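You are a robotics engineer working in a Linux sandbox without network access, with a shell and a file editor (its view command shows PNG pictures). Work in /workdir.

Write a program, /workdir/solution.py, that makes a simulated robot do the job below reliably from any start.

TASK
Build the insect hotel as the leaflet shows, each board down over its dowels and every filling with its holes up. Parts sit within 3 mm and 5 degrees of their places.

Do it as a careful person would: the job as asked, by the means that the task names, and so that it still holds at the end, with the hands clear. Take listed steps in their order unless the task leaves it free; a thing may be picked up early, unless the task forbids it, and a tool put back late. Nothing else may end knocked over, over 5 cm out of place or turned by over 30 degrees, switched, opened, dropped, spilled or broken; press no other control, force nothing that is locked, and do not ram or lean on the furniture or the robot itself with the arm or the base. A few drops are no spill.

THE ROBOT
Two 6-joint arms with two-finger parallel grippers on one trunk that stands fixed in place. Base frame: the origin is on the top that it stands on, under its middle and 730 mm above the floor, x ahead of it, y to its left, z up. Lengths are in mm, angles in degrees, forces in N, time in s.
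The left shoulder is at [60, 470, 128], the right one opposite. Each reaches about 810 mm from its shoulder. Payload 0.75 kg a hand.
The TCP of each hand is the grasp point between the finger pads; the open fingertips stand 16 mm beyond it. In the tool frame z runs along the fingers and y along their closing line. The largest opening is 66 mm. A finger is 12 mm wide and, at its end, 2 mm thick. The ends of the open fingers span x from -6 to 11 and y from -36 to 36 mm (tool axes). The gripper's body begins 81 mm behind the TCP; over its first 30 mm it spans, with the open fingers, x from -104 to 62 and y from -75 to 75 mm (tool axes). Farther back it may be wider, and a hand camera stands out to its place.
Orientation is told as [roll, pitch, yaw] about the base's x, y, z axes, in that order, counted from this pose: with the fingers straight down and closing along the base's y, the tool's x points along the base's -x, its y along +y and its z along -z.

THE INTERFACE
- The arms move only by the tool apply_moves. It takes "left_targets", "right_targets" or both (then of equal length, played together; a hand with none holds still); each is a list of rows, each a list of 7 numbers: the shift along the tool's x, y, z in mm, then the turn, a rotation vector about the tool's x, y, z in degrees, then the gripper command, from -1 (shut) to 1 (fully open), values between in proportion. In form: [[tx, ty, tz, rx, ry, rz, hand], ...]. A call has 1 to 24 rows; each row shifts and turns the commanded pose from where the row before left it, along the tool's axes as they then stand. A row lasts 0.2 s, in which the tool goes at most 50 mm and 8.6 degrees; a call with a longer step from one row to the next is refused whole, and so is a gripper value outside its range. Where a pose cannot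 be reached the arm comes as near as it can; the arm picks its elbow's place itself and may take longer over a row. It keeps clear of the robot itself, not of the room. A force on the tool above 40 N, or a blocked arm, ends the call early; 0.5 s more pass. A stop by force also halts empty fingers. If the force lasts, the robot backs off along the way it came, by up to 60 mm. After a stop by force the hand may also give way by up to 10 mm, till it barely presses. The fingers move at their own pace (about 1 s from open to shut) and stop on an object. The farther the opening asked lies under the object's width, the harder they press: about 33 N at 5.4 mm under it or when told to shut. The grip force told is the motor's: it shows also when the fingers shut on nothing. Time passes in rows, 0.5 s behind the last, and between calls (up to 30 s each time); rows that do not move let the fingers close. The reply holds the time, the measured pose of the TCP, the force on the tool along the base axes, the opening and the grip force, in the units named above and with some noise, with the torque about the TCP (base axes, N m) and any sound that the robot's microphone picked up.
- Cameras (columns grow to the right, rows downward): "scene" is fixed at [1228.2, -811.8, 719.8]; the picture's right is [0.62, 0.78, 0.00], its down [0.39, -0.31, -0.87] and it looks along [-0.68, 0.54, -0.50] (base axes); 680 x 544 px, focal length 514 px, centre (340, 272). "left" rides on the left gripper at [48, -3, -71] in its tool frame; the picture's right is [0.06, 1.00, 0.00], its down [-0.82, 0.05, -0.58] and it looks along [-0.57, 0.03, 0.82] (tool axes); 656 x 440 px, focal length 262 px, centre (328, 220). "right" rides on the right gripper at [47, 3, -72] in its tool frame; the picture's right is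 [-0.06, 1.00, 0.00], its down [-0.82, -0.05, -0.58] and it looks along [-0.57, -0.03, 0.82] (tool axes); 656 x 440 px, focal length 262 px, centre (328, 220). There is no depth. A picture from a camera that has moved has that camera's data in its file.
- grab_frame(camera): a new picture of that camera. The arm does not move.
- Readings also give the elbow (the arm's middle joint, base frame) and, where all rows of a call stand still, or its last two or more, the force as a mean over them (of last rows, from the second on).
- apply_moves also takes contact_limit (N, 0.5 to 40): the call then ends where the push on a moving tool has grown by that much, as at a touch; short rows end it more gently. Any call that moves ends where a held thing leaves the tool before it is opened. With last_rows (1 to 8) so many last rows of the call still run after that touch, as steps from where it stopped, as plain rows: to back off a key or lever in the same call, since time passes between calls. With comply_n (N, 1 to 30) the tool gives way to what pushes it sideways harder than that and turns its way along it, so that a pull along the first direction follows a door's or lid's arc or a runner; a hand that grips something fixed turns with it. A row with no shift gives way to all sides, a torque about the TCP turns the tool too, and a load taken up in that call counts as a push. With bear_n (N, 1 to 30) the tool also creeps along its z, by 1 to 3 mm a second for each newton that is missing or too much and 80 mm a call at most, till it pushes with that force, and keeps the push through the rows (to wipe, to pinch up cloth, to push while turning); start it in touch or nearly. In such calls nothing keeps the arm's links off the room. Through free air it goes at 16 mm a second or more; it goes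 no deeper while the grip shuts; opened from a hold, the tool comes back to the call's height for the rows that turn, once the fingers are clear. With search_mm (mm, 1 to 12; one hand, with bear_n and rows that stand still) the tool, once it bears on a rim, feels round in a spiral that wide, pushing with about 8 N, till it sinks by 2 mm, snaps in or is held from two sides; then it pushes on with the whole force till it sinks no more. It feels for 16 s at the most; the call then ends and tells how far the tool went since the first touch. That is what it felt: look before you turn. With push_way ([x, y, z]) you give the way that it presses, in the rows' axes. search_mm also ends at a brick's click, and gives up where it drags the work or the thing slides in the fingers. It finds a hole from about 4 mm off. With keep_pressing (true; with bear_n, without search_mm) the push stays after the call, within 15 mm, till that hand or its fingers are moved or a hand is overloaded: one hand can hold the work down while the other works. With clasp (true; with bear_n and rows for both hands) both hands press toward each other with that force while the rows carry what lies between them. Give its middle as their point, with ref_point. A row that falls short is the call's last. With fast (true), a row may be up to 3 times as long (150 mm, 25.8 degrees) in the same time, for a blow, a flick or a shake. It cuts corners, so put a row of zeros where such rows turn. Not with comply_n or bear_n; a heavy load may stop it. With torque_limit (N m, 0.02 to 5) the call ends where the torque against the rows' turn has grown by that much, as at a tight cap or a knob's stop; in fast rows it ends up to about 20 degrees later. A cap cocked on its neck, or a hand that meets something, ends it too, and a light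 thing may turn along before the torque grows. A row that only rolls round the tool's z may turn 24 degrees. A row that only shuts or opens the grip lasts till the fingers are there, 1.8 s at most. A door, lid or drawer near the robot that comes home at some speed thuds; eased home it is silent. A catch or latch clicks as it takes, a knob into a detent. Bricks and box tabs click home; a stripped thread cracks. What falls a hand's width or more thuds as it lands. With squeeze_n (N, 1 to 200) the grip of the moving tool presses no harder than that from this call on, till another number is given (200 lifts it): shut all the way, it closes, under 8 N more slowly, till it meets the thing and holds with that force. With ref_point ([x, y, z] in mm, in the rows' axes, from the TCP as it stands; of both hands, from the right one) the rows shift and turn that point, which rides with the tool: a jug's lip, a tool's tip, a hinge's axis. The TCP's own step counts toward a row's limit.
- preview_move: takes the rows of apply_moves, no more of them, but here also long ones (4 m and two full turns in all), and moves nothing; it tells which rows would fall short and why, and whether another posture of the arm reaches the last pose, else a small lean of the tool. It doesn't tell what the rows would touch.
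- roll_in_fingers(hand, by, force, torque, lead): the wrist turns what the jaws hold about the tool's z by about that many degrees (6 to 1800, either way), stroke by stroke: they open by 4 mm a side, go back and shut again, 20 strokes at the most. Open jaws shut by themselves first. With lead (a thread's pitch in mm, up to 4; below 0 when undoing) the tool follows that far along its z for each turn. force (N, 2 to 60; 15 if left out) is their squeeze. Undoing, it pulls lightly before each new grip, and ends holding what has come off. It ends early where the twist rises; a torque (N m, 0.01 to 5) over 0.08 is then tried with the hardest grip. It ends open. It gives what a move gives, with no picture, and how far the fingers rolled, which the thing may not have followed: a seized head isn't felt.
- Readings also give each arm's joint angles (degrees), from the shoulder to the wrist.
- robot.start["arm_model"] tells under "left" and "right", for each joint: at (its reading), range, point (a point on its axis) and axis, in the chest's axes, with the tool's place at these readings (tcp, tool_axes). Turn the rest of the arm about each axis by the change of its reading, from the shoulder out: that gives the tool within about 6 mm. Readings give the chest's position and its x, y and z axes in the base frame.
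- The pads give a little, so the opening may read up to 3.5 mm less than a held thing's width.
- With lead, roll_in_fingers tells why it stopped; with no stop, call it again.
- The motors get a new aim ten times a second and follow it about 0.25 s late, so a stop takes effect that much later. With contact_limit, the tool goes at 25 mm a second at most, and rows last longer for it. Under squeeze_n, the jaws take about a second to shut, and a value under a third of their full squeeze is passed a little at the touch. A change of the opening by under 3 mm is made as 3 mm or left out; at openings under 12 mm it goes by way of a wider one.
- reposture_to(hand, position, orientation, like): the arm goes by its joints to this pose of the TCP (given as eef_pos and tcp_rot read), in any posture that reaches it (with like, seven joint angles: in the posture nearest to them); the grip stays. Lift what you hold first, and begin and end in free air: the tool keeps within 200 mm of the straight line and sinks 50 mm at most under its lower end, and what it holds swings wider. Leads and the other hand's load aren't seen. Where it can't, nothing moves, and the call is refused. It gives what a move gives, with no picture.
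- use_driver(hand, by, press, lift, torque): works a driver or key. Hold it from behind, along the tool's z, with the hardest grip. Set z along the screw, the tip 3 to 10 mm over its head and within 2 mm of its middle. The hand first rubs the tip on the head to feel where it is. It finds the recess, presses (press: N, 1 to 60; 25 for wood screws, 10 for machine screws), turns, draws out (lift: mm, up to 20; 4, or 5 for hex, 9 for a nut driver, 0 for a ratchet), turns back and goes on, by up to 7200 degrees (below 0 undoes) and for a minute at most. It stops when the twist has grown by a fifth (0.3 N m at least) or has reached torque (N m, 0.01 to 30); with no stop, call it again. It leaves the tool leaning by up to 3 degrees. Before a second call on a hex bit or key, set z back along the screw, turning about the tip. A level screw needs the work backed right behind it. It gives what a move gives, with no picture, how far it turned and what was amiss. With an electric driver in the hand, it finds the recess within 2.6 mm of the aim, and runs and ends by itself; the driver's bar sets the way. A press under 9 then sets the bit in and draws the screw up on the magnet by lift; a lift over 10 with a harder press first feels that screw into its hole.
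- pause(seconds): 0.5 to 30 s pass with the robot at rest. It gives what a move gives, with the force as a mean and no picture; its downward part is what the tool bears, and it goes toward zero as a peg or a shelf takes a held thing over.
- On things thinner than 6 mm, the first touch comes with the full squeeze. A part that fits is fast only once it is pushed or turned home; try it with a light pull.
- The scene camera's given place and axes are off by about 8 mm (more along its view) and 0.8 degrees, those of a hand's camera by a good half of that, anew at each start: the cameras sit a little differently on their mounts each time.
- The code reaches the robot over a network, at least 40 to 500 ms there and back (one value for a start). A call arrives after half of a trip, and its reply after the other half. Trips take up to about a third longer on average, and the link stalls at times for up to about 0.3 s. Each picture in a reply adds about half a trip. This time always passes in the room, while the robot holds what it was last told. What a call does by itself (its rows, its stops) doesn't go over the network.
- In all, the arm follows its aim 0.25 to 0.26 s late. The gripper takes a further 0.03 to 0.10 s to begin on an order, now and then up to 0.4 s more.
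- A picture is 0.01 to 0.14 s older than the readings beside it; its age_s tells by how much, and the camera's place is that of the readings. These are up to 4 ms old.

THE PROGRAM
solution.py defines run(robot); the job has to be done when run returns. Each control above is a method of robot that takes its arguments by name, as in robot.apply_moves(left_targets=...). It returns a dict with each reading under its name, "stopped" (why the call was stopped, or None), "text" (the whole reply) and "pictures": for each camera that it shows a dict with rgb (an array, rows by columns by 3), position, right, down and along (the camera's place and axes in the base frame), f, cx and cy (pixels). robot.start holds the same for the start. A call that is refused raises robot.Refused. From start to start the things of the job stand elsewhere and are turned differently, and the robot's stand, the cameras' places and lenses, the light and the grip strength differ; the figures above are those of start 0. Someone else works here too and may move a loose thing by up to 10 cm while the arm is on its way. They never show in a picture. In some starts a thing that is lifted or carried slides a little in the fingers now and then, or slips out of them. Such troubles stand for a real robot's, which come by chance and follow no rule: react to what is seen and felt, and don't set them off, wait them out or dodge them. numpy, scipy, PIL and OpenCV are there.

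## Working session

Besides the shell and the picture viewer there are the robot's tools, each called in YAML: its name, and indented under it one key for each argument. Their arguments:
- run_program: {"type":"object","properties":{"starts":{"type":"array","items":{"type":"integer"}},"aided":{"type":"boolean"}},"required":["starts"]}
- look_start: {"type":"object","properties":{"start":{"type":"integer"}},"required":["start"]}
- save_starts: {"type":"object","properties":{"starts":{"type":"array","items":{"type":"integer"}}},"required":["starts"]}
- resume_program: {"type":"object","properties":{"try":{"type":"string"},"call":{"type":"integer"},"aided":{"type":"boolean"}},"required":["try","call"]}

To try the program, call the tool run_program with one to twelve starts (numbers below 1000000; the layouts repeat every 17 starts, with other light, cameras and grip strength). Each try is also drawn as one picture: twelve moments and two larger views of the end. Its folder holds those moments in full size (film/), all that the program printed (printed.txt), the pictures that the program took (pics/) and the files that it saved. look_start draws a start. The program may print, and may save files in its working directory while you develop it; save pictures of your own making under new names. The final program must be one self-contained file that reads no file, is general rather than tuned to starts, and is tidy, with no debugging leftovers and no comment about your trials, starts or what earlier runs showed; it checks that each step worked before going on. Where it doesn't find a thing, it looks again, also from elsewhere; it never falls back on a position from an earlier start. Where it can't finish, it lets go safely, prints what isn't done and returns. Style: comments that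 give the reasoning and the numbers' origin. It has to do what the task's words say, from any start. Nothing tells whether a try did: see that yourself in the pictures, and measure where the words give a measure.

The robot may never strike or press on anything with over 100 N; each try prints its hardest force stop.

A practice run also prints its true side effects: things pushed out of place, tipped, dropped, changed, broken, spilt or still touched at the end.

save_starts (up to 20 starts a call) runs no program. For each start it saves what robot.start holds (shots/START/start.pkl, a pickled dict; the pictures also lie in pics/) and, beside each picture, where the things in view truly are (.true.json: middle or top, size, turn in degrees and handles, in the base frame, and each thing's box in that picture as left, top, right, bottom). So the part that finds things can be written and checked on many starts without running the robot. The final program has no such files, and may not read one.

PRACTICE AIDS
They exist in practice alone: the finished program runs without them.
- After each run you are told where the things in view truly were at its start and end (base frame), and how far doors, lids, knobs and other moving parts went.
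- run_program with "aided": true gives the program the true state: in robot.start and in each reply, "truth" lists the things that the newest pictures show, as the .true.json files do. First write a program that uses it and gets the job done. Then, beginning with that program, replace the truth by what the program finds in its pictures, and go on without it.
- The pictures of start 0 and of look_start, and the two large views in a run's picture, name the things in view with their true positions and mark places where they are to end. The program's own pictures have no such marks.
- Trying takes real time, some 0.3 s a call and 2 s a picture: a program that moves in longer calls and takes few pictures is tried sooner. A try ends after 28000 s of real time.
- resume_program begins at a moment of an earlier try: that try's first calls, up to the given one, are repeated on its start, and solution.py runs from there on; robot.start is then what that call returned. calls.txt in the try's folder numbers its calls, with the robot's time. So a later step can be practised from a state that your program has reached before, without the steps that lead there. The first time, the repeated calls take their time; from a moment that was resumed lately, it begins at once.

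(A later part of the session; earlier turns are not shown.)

run_program:
  starts: [223,232,221,227,228,235,237,224]

```text
start 223: the program ran to its end; ended at 5211 s after 1653 calls; force stops 0; side effects: ih reeds on the floor; picture: runs/039_start223/film.png
truly, at the start (base frame, mm): hotel back board middle [369.0, 51.0, 12.0], turned -49.0 degrees; hotel side board middle [198.0, -256.0, 37.0], turned 39.0 degrees; hotel side board middle [92.0, -126.0, 37.0], turned 39.0 degrees; hotel cross board middle [145.0, -191.0, 37.0], turned 39.0 degrees; hotel cross board middle [251.0, -321.0, 37.0], turned 39.0 degrees; hotel divider middle [312.0, -187.0, 37.0], turned 39.0 degrees; hotel divider middle [242.0, -101.0, 37.0], turned 39.0 degrees; hotel ceiling board middle [171.0, -224.0, 37.0], turned 39.0 degrees; long roof board middle [118.0, -159.0, 41.0], turned 39.0 degrees; short roof board middle [225.0, -289.0, 41.0], turned 39.0 degrees; drilled nest block middle [664.0, 65.0, 31.0], turned 88.0 degrees; drilled nest block middle [684.0, 277.0, 34.0], turned 162.0 degrees; clay nest brick middle [722.0, 216.0, 34.0], turned 46.0 degrees; clay nest brick middle [546.0, 301.0, 34.0], turned 130.0 degrees; reed bundle middle [686.0, 165.0, 34.0], turned -79.0 degrees; reed bundle middle [563.0, 16.0, 25.0], turned 170.0 degrees
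truly, at the end (base frame, mm): hotel back board middle [370.0, -2.0, 12.0], turned -146.0 degrees; hotel side board middle [287.0, 3.0, 40.0], turned 124.0 degrees; hotel side board middle [396.0, 77.0, 40.0], turned -56.0 degrees; hotel cross board middle [308.0, 89.0, 40.0], turned 34.0 degrees; hotel cross board middle [345.0, 35.0, 40.0], turned 35.0 degrees; hotel divider middle [326.0, 62.0, 40.0], turned 124.0 degrees; hotel divider middle [364.0, 7.0, 40.0], turned 124.0 degrees; hotel ceiling board middle [382.0, -20.0, 40.0], turned 34.0 degrees; long roof board middle [442.0, -34.0, 44.0], turned 80.0 degrees; short roof board middle [367.0, -80.0, 44.0], turned -11.0 degrees; drilled nest block middle [354.0, 81.0, 37.0], turned -146.0 degrees; drilled nest block middle [336.0, -12.0, 37.0], turned 124.0 degrees; clay nest brick middle [384.0, 37.0, 37.0], turned 34.0 degrees; clay nest brick middle [398.0, 14.0, 37.0], turned -145.0 degrees; reed bundle middle [886.0, -49.0, -717.0], turned -136.0 degrees; reed bundle middle [319.0, 40.0, 37.0], turned 158.0 degrees
found 18 {} 2
dropped block [271. 236.  54.] 637
Setback with 10 parts built in: dropped [637]
dropped brick [374.  42. 130.] 720
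Setback with 11 parts built in: dropped [720]
dropped reeds [626. 127. 168.] 892
Setback with 15 parts built in: dropped [892]
Setback with 16 parts built in: no reeds is to be found [1203]
Setback with 16 parts built in: no reeds is to be found [1449]
HALT 16

start 232: the program ran to its end; ended at 5200 s after 1936 calls; force stops 0; side effects: ih reeds is still touched; ih reeds does not stay where it was left; picture: runs/039_start232/film.png
truly, at the start (base frame, mm): hotel back board middle [401.0, -26.0, 12.0], turned 50.0 degrees; hotel side board middle [198.0, -255.0, 37.0], turned 44.0 degrees; hotel side board middle [81.0, -134.0, 37.0], turned 44.0 degrees; hotel cross board middle [140.0, -195.0, 37.0], turned 44.0 degrees; hotel cross board middle [256.0, -315.0, 37.0], turned 44.0 degrees; hotel divider middle [305.0, -176.0, 37.0], turned 44.0 degrees; hotel divider middle [229.0, -97.0, 37.0], turned 44.0 degrees; hotel ceiling board middle [169.0, -225.0, 37.0], turned 44.0 degrees; long roof board middle [110.0, -165.0, 41.0], turned 44.0 degrees; short roof board middle [227.0, -285.0, 41.0], turned 44.0 degrees; drilled nest block middle [619.0, 121.0, 34.0], turned 114.0 degrees; drilled nest block middle [662.0, 277.0, 34.0], turned 91.0 degrees; clay nest brick middle [722.0, 229.0, 34.0], turned 48.0 degrees; clay nest brick middle [495.0, 320.0, 32.0], turned -69.0 degrees; reed bundle middle [730.0, 135.0, 13.0], turned -133.0 degrees; reed bundle middle [534.0, 125.0, 34.0], turned 153.0 degrees
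truly, at the end (base frame, mm): hotel back board middle [324.0, 48.0, 12.0], turned 63.0 degrees; hotel side board middle [401.0, 85.0, 40.0], turned 153.0 degrees; hotel side board middle [340.0, -34.0, 40.0], turned 153.0 degrees; hotel cross board middle [425.0, -3.0, 40.0], turned 63.0 degrees; hotel cross board middle [365.0, 28.0, 40.0], turned 63.0 degrees; hotel divider middle [393.0, 12.0, 40.0], turned 153.0 degrees; hotel divider middle [335.0, 42.0, 40.0], turned 153.0 degrees; hotel ceiling board middle [305.0, 58.0, 40.0], turned 63.0 degrees; long roof board middle [246.0, 40.0, 44.0], turned 108.0 degrees; short roof board middle [290.0, 117.0, 44.0], turned -162.0 degrees; drilled nest block middle [349.0, 72.0, 37.0], turned -117.0 degrees; drilled nest block middle [379.0, -18.0, 37.0], turned 63.0 degrees; clay nest brick middle [308.0, 19.0, 37.0], turned 63.0 degrees; clay nest brick middle [331.0, 8.0, 37.0], turned -117.0 degrees; reed bundle middle [469.0, 216.0, 47.0], turned -123.0 degrees; reed bundle middle [431.0, 49.0, 56.0], turned 142.0 degrees
found 18 {} 2
Setback with 0 parts built in: the right arm stopped: stopped in row 5 (right hand): the held thing left the tool; the commanded pose is now the measured one [62]
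dropped block [346.  72. 127.] 779
Setback with 10 parts built in: dropped [779]
dropped reeds [402.  57. 141.] 921
Setback with 13 parts built in: dropped [921]
Setback with 13 parts built in: the reeds is not in its place [990]
dropped reeds [397. 273. 161.] 1141
Setback with 15 parts built in: dropped [1141]
Setback with 15 parts built in: the hotel is not where it was [1186]
Setback with 15 parts built in: the reeds is not in its place [1248]
Setback with 15 parts built in: no reeds is to be found [1523]
Setback with 15 parts built in: the fingers missed the reeds [1650]
Setback with 15 parts built in: the fingers missed the reeds [1664]
Setback with 15 parts built in: the fingers missed the reeds [1678]
Setback with 15 parts built in: the reeds is not in its place [1717]
Setback with 15 parts built in: the reeds does not show where it was [1871]
Setback with 15 parts built in: the reeds needs another grip [1906]
Setback with 15 parts built in: a finger came down on something at the reeds [1916]
Setback with 15 parts built in: the reeds has slid too far in the fingers [1931]
HALT 15

start 221: the program ran to its end; ended at 5211 s after 2115 calls; force stops 1, the hardest at 44 N; side effects: none; picture: runs/039_start221/film.png
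truly, at the start (base frame, mm): hotel back board middle [498.0, 23.0, 12.0], turned -178.0 degrees; hotel side board middle [574.0, -310.0, 37.0], turned 88.0 degrees; hotel side board middle [407.0, -306.0, 37.0], turned 88.0 degrees; hotel cross board middle [490.0, -308.0, 37.0], turned 88.0 degrees; hotel cross board middle [658.0, -312.0, 37.0], turned 88.0 degrees; hotel divider middle [596.0, -179.0, 37.0], turned 88.0 degrees; hotel divider middle [486.0, -176.0, 37.0], turned 88.0 degrees; hotel ceiling board middle [532.0, -309.0, 37.0], turned 88.0 degrees; long roof board middle [449.0, -307.0, 41.0], turned 88.0 degrees; short roof board middle [616.0, -311.0, 41.0], turned 88.0 degrees; drilled nest block middle [592.0, 225.0, 34.0], turned 143.0 degrees; drilled nest block middle [543.0, 420.0, 34.0], turned -45.0 degrees; clay nest brick middle [513.0, 322.0, 34.0], turned -79.0 degrees; clay nest brick middle [687.0, 423.0, 13.0], turned -86.0 degrees; reed bundle middle [399.0, 432.0, 34.0], turned 131.0 degrees; reed bundle middle [509.0, 209.0, 34.0], turned 33.0 degrees
truly, at the end (base frame, mm): hotel back board middle [429.0, 20.0, 12.0], turned -155.0 degrees; hotel side board middle [468.0, 94.0, 40.0], turned 115.0 degrees; hotel side board middle [348.0, 39.0, 40.0], turned -65.0 degrees; hotel cross board middle [382.0, 121.0, 40.0], turned 25.0 degrees; hotel cross board middle [410.0, 61.0, 40.0], turned 25.0 degrees; hotel divider middle [396.0, 91.0, 40.0], turned -65.0 degrees; hotel divider middle [424.0, 31.0, 40.0], turned 115.0 degrees; hotel ceiling board middle [438.0, 1.0, 40.0], turned 25.0 degrees; long roof board middle [495.0, -23.0, 44.0], turned 70.0 degrees; short roof board middle [413.0, -56.0, 44.0], turned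 160.0 degrees; drilled nest block middle [394.0, 16.0, 37.0], turned 115.0 degrees; drilled nest block middle [427.0, 105.0, 37.0], turned -65.0 degrees; clay nest brick middle [459.0, 32.0, 37.0], turned -155.0 degrees; clay nest brick middle [449.0, 56.0, 37.0], turned -155.0 degrees; reed bundle middle [361.0, 90.0, 25.0], turned 115.0 degrees; reed bundle middle [385.0, 70.0, 63.0], turned -34.0 degrees
found 18 {} 2
dropped side [495.  18. 145.] 94
Setback with 0 parts built in: dropped [94]
dropped side [417. -87. 145.] 222
Setback with 1 parts built in: dropped [222]
Setback with 1 parts built in: the side does not go in [477]
Setback with 1 parts built in: the side has its holes elsewhere [496]
dropped block [522. 147. 156.] 1106
Setback with 9 parts built in: dropped [1106]
dropped brick [527. 279. 109.] 1228
Setback with 12 parts built in: dropped [1228]
dropped reeds [344.  88. 119.] 1288
Setback with 13 parts built in: dropped [1288]
Setback with 13 parts built in: the reeds is not in its place [1359]
Setback with 13 parts built in: the reeds does not go in [1432]
Setback with 13 parts built in: the reeds does not show where it was [1456]
STIR reeds [1481]
Setback with 13 parts built in: the reeds is not in its place [1558]
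Setback with 13 parts built in: a finger came down on something at the reeds [1598]
Setback with 13 parts built in: the left arm stopped: stopped in row 3 (left hand): the force on the tool passed its limit at 44 N (the readings are from after the stop); the commanded pose is now the measured one [1716]
Setback with 13 parts built in: the reeds is not in its place [1838]
Setback with 13 parts built in: the reeds is not in its place [1904]
Setback with 13 parts built in: the reeds is not in its place [2017]
Setback with 13 parts built in: the reeds is not in its place [2087]
HALT 13

start 227: the program ran to its end; ended at 2122 s after 1147 calls; force stops 0; side effects: none; picture: runs/039_start227/film.png
truly, at the start (base frame, mm): hotel back board middle [537.0, -46.0, 12.0], turned 93.0 degrees; hotel side board middle [612.0, -358.0, 37.0], turned 89.0 degrees; hotel side board middle [444.0, -354.0, 37.0], turned 89.0 degrees; hotel cross board middle [528.0, -356.0, 37.0], turned 89.0 degrees; hotel cross board middle [696.0, -360.0, 37.0], turned 89.0 degrees; hotel divider middle [633.0, -226.0, 37.0], turned 89.0 degrees; hotel divider middle [523.0, -224.0, 37.0], turned 89.0 degrees; hotel ceiling board middle [570.0, -357.0, 37.0], turned 89.0 degrees; long roof board middle [486.0, -355.0, 41.0], turned 89.0 degrees; short roof board middle [654.0, -359.0, 41.0], turned 89.0 degrees; drilled nest block middle [705.0, 124.0, 30.0], turned 108.0 degrees; drilled nest block middle [624.0, 388.0, 34.0], turned 143.0 degrees; clay nest brick middle [495.0, 387.0, 34.0], turned -155.0 degrees; clay nest brick middle [490.0, 262.0, 34.0], turned 126.0 degrees; reed bundle middle [408.0, 360.0, 13.0], turned -94.0 degrees; reed bundle middle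 [563.0, 105.0, 25.0], turned -142.0 degrees
truly, at the end (base frame, mm): hotel back board middle [492.0, 21.0, 12.0], turned 98.0 degrees; hotel side board middle [552.0, -37.0, 40.0], turned 9.0 degrees; hotel side board middle [533.0, 94.0, 40.0], turned -171.0 degrees; hotel cross board middle [601.0, 38.0, 40.0], turned 99.0 degrees; hotel cross board middle [536.0, 28.0, 40.0], turned 99.0 degrees; hotel divider middle [503.0, 23.0, 40.0], turned -171.0 degrees; hotel divider middle [569.0, 33.0, 40.0], turned -172.0 degrees; hotel ceiling board middle [471.0, 18.0, 40.0], turned 98.0 degrees; long roof board middle [432.0, -30.0, 44.0], turned 144.0 degrees; short roof board middle [423.0, 57.0, 44.0], turned 53.0 degrees; drilled nest block middle [574.0, 0.0, 37.0], turned -81.0 degrees; drilled nest block middle [498.0, 56.0, 37.0], turned 8.0 degrees; clay nest brick middle [496.0, -11.0, 37.0], turned -81.0 degrees; clay nest brick middle [522.0, -7.0, 37.0], turned -81.0 degrees; reed bundle middle [578.0, 53.0, 37.0], turned 121.0 degrees; reed bundle middle [552.0, 49.0, 37.0], turned 107.0 degrees
found 18 {} 2
dropped reeds [521. 462.  61.] 963
Setback with 16 parts built in: dropped [963]
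dropped log [584. 187. 197.] 1069
Setback with 17 parts built in: dropped [1069]
END 18 [] calls 1147 cpu 303

start 228: the program ran to its end; ended at 5204 s after 1709 calls; force stops 0; side effects: none; picture: runs/039_start228/film.png
truly, at the start (base frame, mm): hotel back board middle [333.0, 17.0, 12.0], turned 38.0 degrees; hotel side board middle [188.0, -271.0, 37.0], turned 47.0 degrees; hotel side board middle [65.0, -156.0, 37.0], turned 47.0 degrees; hotel cross board middle [126.0, -214.0, 37.0], turned 47.0 degrees; hotel cross board middle [249.0, -328.0, 37.0], turned 47.0 degrees; hotel divider middle [291.0, -187.0, 37.0], turned 47.0 degrees; hotel divider middle [211.0, -112.0, 37.0], turned 47.0 degrees; hotel ceiling board middle [157.0, -242.0, 37.0], turned 47.0 degrees; long roof board middle [96.0, -185.0, 41.0], turned 47.0 degrees; short roof board middle [218.0, -300.0, 41.0], turned 47.0 degrees; drilled nest block middle [579.0, 16.0, 30.0], turned -137.0 degrees; drilled nest block middle [640.0, 292.0, 34.0], turned 114.0 degrees; clay nest brick middle [481.0, 320.0, 25.0], turned -137.0 degrees; clay nest brick middle [564.0, 254.0, 34.0], turned -135.0 degrees; reed bundle middle [660.0, 153.0, 34.0], turned 48.0 degrees; reed bundle middle [515.0, 184.0, 34.0], turned 133.0 degrees
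truly, at the end (base frame, mm): hotel back board middle [201.0, -20.0, 12.0], turned 56.0 degrees; hotel side board middle [280.0, 6.0, 40.0], turned 146.0 degrees; hotel side board middle [206.0, -105.0, 40.0], turned 146.0 degrees; hotel cross board middle [293.0, -83.0, 40.0], turned 56.0 degrees; hotel cross board middle [239.0, -47.0, 40.0], turned 56.0 degrees; hotel divider middle [266.0, -65.0, 41.0], turned -34.0 degrees; hotel divider middle [210.0, -27.0, 40.0], turned -34.0 degrees; hotel ceiling board middle [182.0, -7.0, 40.0], turned 56.0 degrees; long roof board middle [121.0, -18.0, 44.0], turned 101.0 degrees; short roof board middle [175.0, 54.0, 44.0], turned 11.0 degrees; drilled nest block middle [229.0, 0.0, 37.0], turned 146.0 degrees; drilled nest block middle [248.0, -92.0, 38.0], turned -34.0 degrees; clay nest brick middle [186.0, -53.0, 73.0], turned -124.0 degrees; clay nest brick middle [195.0, -58.0, 41.0], turned -34.0 degrees; reed bundle middle [660.0, 153.0, 34.0], turned 48.0 degrees; reed bundle middle [515.0, 184.0, 34.0], turned 133.0 degrees
found 18 {} 2
Setback with 1 parts built in: the side needs another grip [100]
dropped cross [366. -39. 128.] 211
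Setback with 3 parts built in: dropped [211]
dropped brick [325. -34. 141.] 580
Setback with 11 parts built in: dropped [580]
STIR brick [606]
STIR brick [640]
STIR brick [672]
STIR brick [706]
STIR brick [739]
STIR brick [773]
STIR brick [807]
STIR brick [836]
STIR brick [865]
STIR brick [895]
STIR brick [927]
STIR brick [955]
STIR brick [988]
STIR brick [1016]
Setback with 11 parts built in: the brick is not in its place [1095]
Setback with 11 parts built in: no brick is to be found [1368]
Setback with 11 parts built in: no brick is to be found [1612]
HALT 11

start 235: the program ran to its end; ended at 2196 s after 1119 calls; force stops 0; side effects: none; picture: runs/039_start235/film.png
truly, at the start (base frame, mm): hotel back board middle [604.0, 32.0, 12.0], turned 7.0 degrees; hotel side board middle [572.0, -298.0, 37.0], turned 95.0 degrees; hotel side board middle [405.0, -312.0, 37.0], turned 95.0 degrees; hotel cross board middle [489.0, -305.0, 37.0], turned 95.0 degrees; hotel cross board middle [656.0, -290.0, 37.0], turned 95.0 degrees; hotel divider middle [579.0, -165.0, 37.0], turned 95.0 degrees; hotel divider middle [469.0, -174.0, 37.0], turned 95.0 degrees; hotel ceiling board middle [530.0, -301.0, 37.0], turned 95.0 degrees; long roof board middle [447.0, -308.0, 41.0], turned 95.0 degrees; short roof board middle [614.0, -294.0, 41.0], turned 95.0 degrees; drilled nest block middle [676.0, 337.0, 30.0], turned 176.0 degrees; drilled nest block middle [520.0, 413.0, 34.0], turned 94.0 degrees; clay nest brick middle [649.0, 464.0, 32.0], turned 83.0 degrees; clay nest brick middle [429.0, 353.0, 34.0], turned -144.0 degrees; reed bundle middle [454.0, 451.0, 34.0], turned -64.0 degrees; reed bundle middle [675.0, 255.0, 25.0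], turned 163.0 degrees
truly, at the end (base frame, mm): hotel back board middle [459.0, 71.0, 12.0], turned 103.0 degrees; hotel side board middle [524.0, 19.0, 40.0], turned -167.0 degrees; hotel side board middle [493.0, 147.0, 40.0], turned -167.0 degrees; hotel cross board middle [567.0, 97.0, 40.0], turned 103.0 degrees; hotel cross board middle [503.0, 82.0, 40.0], turned 104.0 degrees; hotel divider middle [535.0, 89.0, 40.0], turned -166.0 degrees; hotel divider middle [470.0, 74.0, 40.0], turned -166.0 degrees; hotel ceiling board middle [438.0, 67.0, 40.0], turned 103.0 degrees; long roof board middle [404.0, 16.0, 44.0], turned 148.0 degrees; short roof board middle [388.0, 102.0, 44.0], turned 59.0 degrees; drilled nest block middle [543.0, 57.0, 37.0], turned 103.0 degrees; drilled nest block middle [462.0, 106.0, 37.0], turned 13.0 degrees; clay nest brick middle [464.0, 39.0, 37.0], turned 103.0 degrees; clay nest brick middle [490.0, 44.0, 37.0], turned -76.0 degrees; reed bundle middle [519.0, 105.0, 37.0], turned 13.0 degrees; reed bundle middle [544.0, 111.0, 37.0], turned 116.0 degrees
found 18 {} 2
Setback with 0 parts built in: the right arm stopped: stopped in row 3 (right hand): the held thing left the tool; the commanded pose is now the measured one [70]
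dropped long roof [341. -14. 165.] 411
Setback with 7 parts built in: dropped [411]
dropped block [673. 309. 188.] 609
Setback with 9 parts built in: dropped [609]
dropped brick [581. 206. 179.] 724
Setback with 12 parts built in: dropped [724]
Setback with 12 parts built in: a finger came down on something at the brick [747]
Setback with 12 parts built in: the brick has its holes elsewhere [774]
Setback with 14 parts built in: the reeds does not sit [894]
Setback with 14 parts built in: the reeds does not sit [905]
Setback with 14 parts built in: the reeds does not sit [916]
Setback with 14 parts built in: the reeds does not sit [927]
STIR reeds [946]
dropped reeds [510. 129. 123.] 984
Setback with 15 parts built in: dropped [984]
dropped log [402.  54. 145.] 1103
Setback with 17 parts built in: dropped [1103]
END 18 [] calls 1119 cpu 314

start 237: the program ran to its end; ended at 4245 s after 1840 calls; force stops 0; side effects: none; picture: runs/039_start237/film.png
truly, at the start (base frame, mm): hotel back board middle [461.0, -55.0, 12.0], turned 88.0 degrees; hotel side board middle [573.0, -388.0, 37.0], turned 86.0 degrees; hotel side board middle [405.0, -376.0, 37.0], turned 86.0 degrees; hotel cross board middle [489.0, -382.0, 37.0], turned 86.0 degrees; hotel cross board middle [657.0, -394.0, 37.0], turned 86.0 degrees; hotel divider middle [600.0, -257.0, 37.0], turned 86.0 degrees; hotel divider middle [490.0, -250.0, 37.0], turned 86.0 degrees; hotel ceiling board middle [531.0, -385.0, 37.0], turned 86.0 degrees; long roof board middle [447.0, -379.0, 41.0], turned 86.0 degrees; short roof board middle [615.0, -391.0, 41.0], turned 86.0 degrees; drilled nest block middle [611.0, 83.0, 32.0], turned 9.0 degrees; drilled nest block middle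 [546.0, 230.0, 34.0], turned -90.0 degrees; clay nest brick middle [633.0, 285.0, 34.0], turned -43.0 degrees; clay nest brick middle [499.0, 312.0, 34.0], turned 84.0 degrees; reed bundle middle [608.0, 225.0, 34.0], turned 93.0 degrees; reed bundle middle [686.0, 148.0, 13.0], turned -94.0 degrees
truly, at the end (base frame, mm): hotel back board middle [438.0, -53.0, 12.0], turned 104.0 degrees; hotel side board middle [471.0, 24.0, 40.0], turned 14.0 degrees; hotel side board middle [503.0, -105.0, 40.0], turned 14.0 degrees; hotel cross board middle [547.0, -26.0, 40.0], turned -76.0 degrees; hotel cross board middle [481.0, -42.0, 40.0], turned 104.0 degrees; hotel divider middle [449.0, -50.0, 40.0], turned 14.0 degrees; hotel divider middle [514.0, -35.0, 40.0], turned 14.0 degrees; hotel ceiling board middle [417.0, -58.0, 40.0], turned 104.0 degrees; long roof board middle [383.0, -109.0, 44.0], turned -31.0 degrees; short roof board middle [366.0, -24.0, 44.0], turned 59.0 degrees; drilled nest block middle [440.0, -18.0, 37.0], turned 104.0 degrees; drilled nest block middle [522.0, -67.0, 37.0], turned -166.0 degrees; clay nest brick middle [469.0, -79.0, 37.0], turned -76.0 degrees; clay nest brick middle [444.0, -85.0, 37.0], turned -76.0 degrees; reed bundle middle [556.0, -245.0, 34.0], turned 167.0 degrees; reed bundle middle [521.0, 2.0, 48.0], turned 44.0 degrees
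found 18 {} 2
Setback with 6 parts built in: the right arm stopped: stopped in row 6 (right hand): the held thing left the tool; the commanded pose is now the measured one [303]
dropped ceiling [ 412. -163.  157.] 334
Setback with 6 parts built in: dropped [334]
Setback with 6 parts built in: a finger came down on something at the ceiling [368]
dropped short roof [361. -42. 157.] 500
Setback with 8 parts built in: dropped [500]
dropped block [410. -16. 126.] 580
Setback with 10 parts built in: dropped [580]
dropped reeds [450.  12. 118.] 734
Setback with 13 parts built in: dropped [734]
STIR reeds [759]
Setback with 13 parts built in: the reeds is not in its place [859]
Setback with 13 parts built in: the reeds is not in its place [950]
Setback with 13 parts built in: the reeds is not in its place [1028]
Setback with 13 parts built in: the reeds has slid too far in the fingers [1074]
Setback with 13 parts built in: the reeds is not in its place [1143]
Setback with 13 parts built in: the reeds has slid too far in the fingers [1189]
Setback with 13 parts built in: the reeds does not show where it was [1212]
Setback with 13 parts built in: the reeds is not in its place [1280]
Setback with 13 parts built in: the reeds is not in its place [1416]
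Setback with 13 parts built in: the left arm stopped: stopped in row 6 (left hand): the held thing left the tool; the commanded pose is now the measured one [1505]
Setback with 13 parts built in: the reeds is not in its place [1566]
Setback with 13 parts built in: the left arm stopped: stopped in row 9 (left hand): the held thing left the tool; the commanded pose is now the measured one [1680]
Setback with 13 parts built in: the reeds needs another grip [1717]
Setback with 13 parts built in: a finger came down on something at the reeds [1728]
FAILED the step does not come to an end
END 13 [] calls 1840 cpu 1230

start 224: the program ran to its end; ended at 2031 s after 772 calls; force stops 0; side effects: ih side r on the floor; picture: runs/039_start224/film.png
truly, at the start (base frame, mm): hotel back board middle [509.0, -101.0, 12.0], turned 96.0 degrees; hotel side board middle [574.0, -427.0, 37.0], turned 88.0 degrees; hotel side board middle [406.0, -421.0, 37.0], turned 88.0 degrees; hotel cross board middle [490.0, -424.0, 37.0], turned 88.0 degrees; hotel cross board middle [658.0, -429.0, 37.0], turned 88.0 degrees; hotel divider middle [596.0, -295.0, 37.0], turned 88.0 degrees; hotel divider middle [486.0, -292.0, 37.0], turned 88.0 degrees; hotel ceiling board middle [532.0, -425.0, 37.0], turned 88.0 degrees; long roof board middle [448.0, -423.0, 41.0], turned 88.0 degrees; short roof board middle [616.0, -428.0, 41.0], turned 88.0 degrees; drilled nest block middle [621.0, 166.0, 34.0], turned 113.0 degrees; drilled nest block middle [470.0, 309.0, 34.0], turned 149.0 degrees; clay nest brick middle [619.0, 324.0, 34.0], turned 30.0 degrees; clay nest brick middle [397.0, 231.0, 34.0], turned 98.0 degrees; reed bundle middle [686.0, 246.0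, 13.0], turned 87.0 degrees; reed bundle middle [554.0, 76.0, 25.0], turned 149.0 degrees
truly, at the end (base frame, mm): hotel back board middle [447.0, -121.0, 12.0], turned 95.0 degrees; hotel side board middle [504.0, -182.0, 40.0], turned -175.0 degrees; hotel side board middle [1394.0, -184.0, -724.0], turned 163.0 degrees; hotel cross board middle [490.0, -424.0, 37.0], turned 88.0 degrees; hotel cross board middle [658.0, -429.0, 37.0], turned 88.0 degrees; hotel divider middle [595.0, -297.0, 37.0], turned 91.0 degrees; hotel divider middle [487.0, -306.0, 37.0], turned 94.0 degrees; hotel ceiling board middle [532.0, -425.0, 37.0], turned 88.0 degrees; long roof board middle [448.0, -423.0, 41.0], turned 88.0 degrees; short roof board middle [616.0, -428.0, 41.0], turned 88.0 degrees; drilled nest block middle [621.0, 166.0, 34.0], turned 113.0 degrees; drilled nest block middle [470.0, 309.0, 34.0], turned 149.0 degrees; clay nest brick middle [619.0, 324.0, 34.0], turned 30.0 degrees; clay nest brick middle [397.0, 231.0, 34.0], turned 98.0 degrees; reed bundle middle [686.0, 246.0, 13.0], turned 87.0 degrees; reed bundle middle [554.0, 76.0, 25.0], turned 149.0 degrees
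found 18 {} 2
dropped side [ 464. -187.  109.] 86
Setback with 0 parts built in: dropped [86]
STIR side [141]
Setback with 1 parts built in: the side does not go in [403]
Setback with 1 parts built in: the side has its holes elsewhere [420]
Setback with 1 parts built in: the side needs another grip [427]
Setback with 1 parts built in: the right arm stopped: stopped in row 6 (right hand): the held thing left the tool; the commanded pose is now the measured one [440]
Setback with 1 parts built in: the side does not show where it was [553]
Setback with 1 parts built in: the side needs another grip [559]
Setback with 1 parts built in: the fingers missed the side [572]
Setback with 1 parts built in: the side needs another grip [593]
Setback with 1 parts built in: the side needs another grip [601]
Setback with 1 parts built in: the fingers missed the side [614]
Setback with 1 parts built in: the fingers missed the side [627]
Setback with 1 parts built in: the fingers missed the side [643]
Setback with 1 parts built in: the side does not show where it was [654]
Setback with 1 parts built in: the side needs another grip [671]
Setback with 1 parts built in: the fingers missed the side [685]
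Setback with 1 parts built in: the side needs another grip [693]
STIR side [697]
Setback with 1 parts built in: the fingertips cannot get there [701]
STIR side [704]
Setback with 1 parts built in: the side does not show where it was [728]
Setback with 1 parts built in: the side needs another grip [747]
Setback with 1 parts built in: the side needs another grip [754]
Setback with 1 parts built in: the fingers missed the side [768]
FAILED the fingers missed the side
END 1 [] calls 772 cpu 794
```

```bash
cd /workdir; for s in 221 232 237 228 235; do echo == $s; grep -E "DROPPED|>>|SEARCHED|BELIEF|TAKE|RESULT check|SETDOWN" runs/039_start$s/log.txt | awk -v s=$s -F'[[ ]' 'BEGIN{a[221]=1287;a[232]=920;a[237]=733;a[228]=579;a[235]=860} $2>a[s]' | cut -c1-170 | head -17; done
```

```text
== 221
[1288 2739s] DROPPED reeds [343.9  88.1 118.7]
[1288 2739s] >> Setback with 13 parts built in: dropped
[1297 2762s] RESULT check reeds [-1.   0.4  5.5 -0.6 -0.2  0. ] 5.6 0.27
[1301 2771s] RESULT check reeds [-1.2 -0.7  6.9  0.   0.3 -0.3] 6.9 0.25
[1323 2858s] SEARCHED 1301 [343.9  88.1 118.7] {'reeds': 1}
[1323 2858s] BELIEF [('reeds', [294.0, 325.0, 21.0], 15)]
[1323 2858s] TAKE reeds [402.4 430.8  10. ] [ 0. -0.  1.] grip 75 [ 1.  0. 40.] way [ 0.2  0.  -1. ] skew 0 fam 3
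[1355 2951s] RESULT check reeds [-0.2  0.3 10.2 -0.3 -0.1  0.1] 10.3 0.54
[1359 2961s] RESULT check reeds [-1.3  1.6  0.8  1.   1.   0.2] 0.9 0.45
[1359 2961s] >> Setback with 13 parts built in: the reeds is not in its place
[1366 2983s] RESULT check reeds [ 0.4 -0.4  1.4  0.3 -0.3  0. ] 1.5 0.46
[1370 2992s] RESULT check reeds [ 0.1 -2.1  0.2 -1.8 -0.5 -0. ] 0.4 0.36
[1391 3073s] SEARCHED 1370 [423.6  35.4  -0.8] {'reeds': 2}
[1391 3073s] BELIEF [('reeds', [294.0, 325.0, 21.0], 15)]
[1391 3073s] TAKE reeds [515.4 208.5   6.8] [0. 0. 1.] grip 1962 [ 1.3 -0.3 40. ] way [ 0.3 -0.1 -0.9] skew 0 fam 4
[1432 3176s] >> Setback with 13 parts built in: the reeds does not go in
[1433 3178s] SETDOWN [430. 230.   9.] [0. 0. 1.] way [-0.6 -0.2 -0.8]
== 232
[921 1603s] DROPPED reeds [401.8  56.9 140.5]
[921 1603s] >> Setback with 13 parts built in: dropped
[930 1622s] RESULT check reeds [-0.5 -0.6 -3.4 -1.7 -0.7  0.1] -3.2 0.38
[934 1629s] RESULT check reeds [ 0.1  2.4 -4.4  1.7 -1.2 -0. ] -4.2 0.36
[956 1700s] SEARCHED 934 [401.8  56.9 140.5] {'reeds': 1}
[956 1700s] BELIEF [('reeds', [731.0, 132.0, 13.0], 90)]
[956 1700s] TAKE reeds [414.9 165.    0.4] [0. 0. 1.] grip 1799 [ 1.2 -1.2 40. ] way [ 0.3 -0.2 -0.9] skew 0 fam 5
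[986 1771s] RESULT check reeds [ 0.  -1.5 -1.2  1.   0.7  0.1] -1.0 0.2
[990 1785s] RESULT check reeds [-0.4 -0.2 -0.4 -1.1  0.9 -0.1] -0.3 0.23
[990 1785s] >> Setback with 13 parts built in: the reeds is not in its place
[997 1807s] RESULT check reeds [ 1.8 -2.3  1.3  0.7 -3.4 -0. ] 1.7 0.14
[1001 1818s] RESULT check reeds [-3.6 -3.5 -3.5 -0.1  0.5 -0.3] -3.4 0.13
[1023 1890s] SEARCHED 1001 [337.9  41.1  -0.1] {'reeds': 1}
[1023 1890s] BELIEF [('reeds', [731.0, 132.0, 13.0], 90), ('reeds', [403.0, 31.0, 69.0], 55)]
[1023 1890s] TAKE reeds [392.9  48.2  54.6] [ 0.4 -0.7  0.6] grip 705 [-1.3  2.2 25.5] way [-0.2 -0.2 -0.9] skew 0 fam -1
[1033 1929s] SETDOWN [390. 265.   0.] [0. 0. 1.] way [-0.2 -0.9 -0.5]
[1043 1944s] TAKE reeds [390. 265.  -0.] [0. 0. 1.] grip 1060 [-1.3  0.  40. ] way [ 0.3 -0.2 -0.9] skew 0 fam 4
== 237
[734 1337s] DROPPED reeds [450.2  11.8 118.3]
[734 1337s] >> Setback with 13 parts built in: dropped
[743 1353s] RESULT check reeds [ 1.4  0.  -7.8 -0.3  1.4 -0.2] -7.6 0.52
[747 1361s] RESULT check reeds [-1.8 -0.8 -7.8 -1.8 -1.3 -0.3] -7.6 0.52
[759 1382s] SEARCHED 747 [450.2  11.8 118.3] {}
[759 1382s] BELIEF [('reeds', [679.0, 150.0, 12.0], 90), ('reeds', [338.0, 252.0, 11.0], 90)]
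[759 1382s] >> STIR reeds
[773 1418s] RESULT check reeds [-2.4 -2.7  5.6 -1.6  1.4 -0. ] 5.9 0.2
[777 1428s] RESULT check reeds [-0.7 -0.9 -6.3 -0.1 -0.5 -0.1] -6.2 0.09
[797 1496s] SEARCHED 777 [481.9   1.5  12.3] {'reeds': 1}
[797 1496s] BELIEF [('reeds', [338.0, 252.0, 11.0], 90), ('reeds', [695.0, 148.0, 13.0], 95)]
[797 1496s] TAKE reeds [453.2 167.1   9.6] [0. 0. 1.] grip 1962 [ 1.3 -0.3 40. ] way [ 0.3 -0.1 -0.9] skew 0 fam 4
[855 1611s] RESULT check reeds [-1.6  0.3  2.2  1.   1.2 -0. ] 2.4 0.25
[859 1619s] RESULT check reeds [-6.3  1.9 21.7 -0.9  0.7  0.3] 21.8 0.26
[859 1619s] >> Setback with 13 parts built in: the reeds is not in its place
[866 1635s] RESULT check reeds [-1.   2.4 12.7 -1.2 -1.8  0.3] 12.9 0.43
[870 1643s] RESULT check reeds [ 5.3 -0.   6.7  0.5  2.9 -0.2] 7.0 0.22
== 228
[580 1023s] DROPPED brick [325.  -33.9 141. ]
[580 1023s] >> Setback with 11 parts built in: dropped
[589 1042s] RESULT check brick [  0.8  -3.3 -12.5   1.1   1.    0.1] -12.1 0.12
[593 1056s] RESULT check brick [ 2.4 -2.2 11.5  1.   4.3  1.1] 12.7 0.15
[606 1087s] SEARCHED 593 [325.  -33.9 141. ] {}
[606 1087s] BELIEF [('brick', [332.0, -53.0, 38.0], 87)]
[606 1087s] >> STIR brick
[623 1134s] RESULT check brick [ 5.2 -3.2  2.1  1.2  0.8  0.2] 2.5 0.19
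[627 1146s] RESULT check brick [ -4.1  -3.9 -14.8   1.2   0.    0.2] -14.7 0.18
[640 1175s] SEARCHED 627 [326.7 -81.1  37.9] {}
[640 1175s] BELIEF [('brick', [322.0, -77.0, 40.0], 175)]
[640 1175s] >> STIR brick
[655 1221s] RESULT check brick [-0.2 -2.1 -1.   1.1  0.9  0.5] -0.7 0.12
[659 1232s] RESULT check brick [-0.2 -0.2  2.2  0.2  0.4  1.1] 2.3 0.16
[672 1260s] SEARCHED 659 [319.2 -79.5  64.9] {}
[672 1260s] BELIEF [('brick', [296.0, -83.0, 38.0], 90)]
[672 1260s] >> STIR brick
== 235
[890 1689s] RESULT check reeds [ 0.2  0.8  0.4 -0.1  0.6 -0.1] 0.5 0.52
[894 1698s] RESULT check reeds [-3.1 -5.8  3.7  0.3 -0.1  1. ] 3.8 0.77
[894 1698s] >> Setback with 14 parts built in: the reeds does not sit
[901 1717s] RESULT check reeds [ 0.5 -1.4 -0.4  0.6 -0.6  0.1] -0.3 0.58
[905 1726s] RESULT check reeds [-2.1  6.3  0.6 -0.5  0.3  0.1] 0.7 0.78
[905 1726s] >> Setback with 14 parts built in: the reeds does not sit
[912 1744s] RESULT check reeds [ 0.3 -1.9 -0.8  0.6 -0.8 -0.2] -0.7 0.67
[916 1754s] RESULT check reeds [-1.8  6.6 12.1  0.2  0.   0.1] 12.1 0.67
[916 1754s] >> Setback with 14 parts built in: the reeds does not sit
[923 1772s] RESULT check reeds [ 1.9 -0.8 -8.7  1.3 -3.6  0.2] -8.3 0.63
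[927 1781s] RESULT check reeds [-2.   6.3  0.6 -0.4  0.2  0.2] 0.6 0.79
[927 1781s] >> Setback with 14 parts built in: the reeds does not sit
[934 1800s] RESULT check reeds [ 0.5 -1.4 -0.2  0.8 -0.7  0. ] -0.1 0.64
[938 1809s] RESULT check reeds [-2.2  0.4 -3.1 -0.9 -0.2 -0.1] -3.0 0.61
[946 1823s] SEARCHED 938 [488.8  64.3  -0.6] {}
[946 1823s] BELIEF []
[946 1823s] >> STIR reeds
```

```bash
cd /workdir; wc -l src/*.py; awk 'length>130{print FILENAME": "FNR": "length}' src/*.py | head -40; ls runs | tail -12
```

```text
    99 src/10_geom.py
    60 src/20_arm.py
   296 src/30_vision.py
   167 src/35_parts.py
   392 src/40_find.py
   119 src/45_sift.py
   280 src/50_move.py
   243 src/55_plan.py
   925 src/60_job.py
  2581 total
src/35_parts.py: 156: 132
src/40_find.py: 322: 133
src/45_sift.py: 75: 131
src/55_plan.py: 27: 131
src/55_plan.py: 148: 135
src/55_plan.py: 150: 132
src/60_job.py: 316: 133
src/60_job.py: 484: 132
src/60_job.py: 789: 131
038_start216
038_start217
038_start219
038_start220
039_start221
039_start223
039_start224
039_start227
039_start228
039_start232
039_start235
039_start237
```

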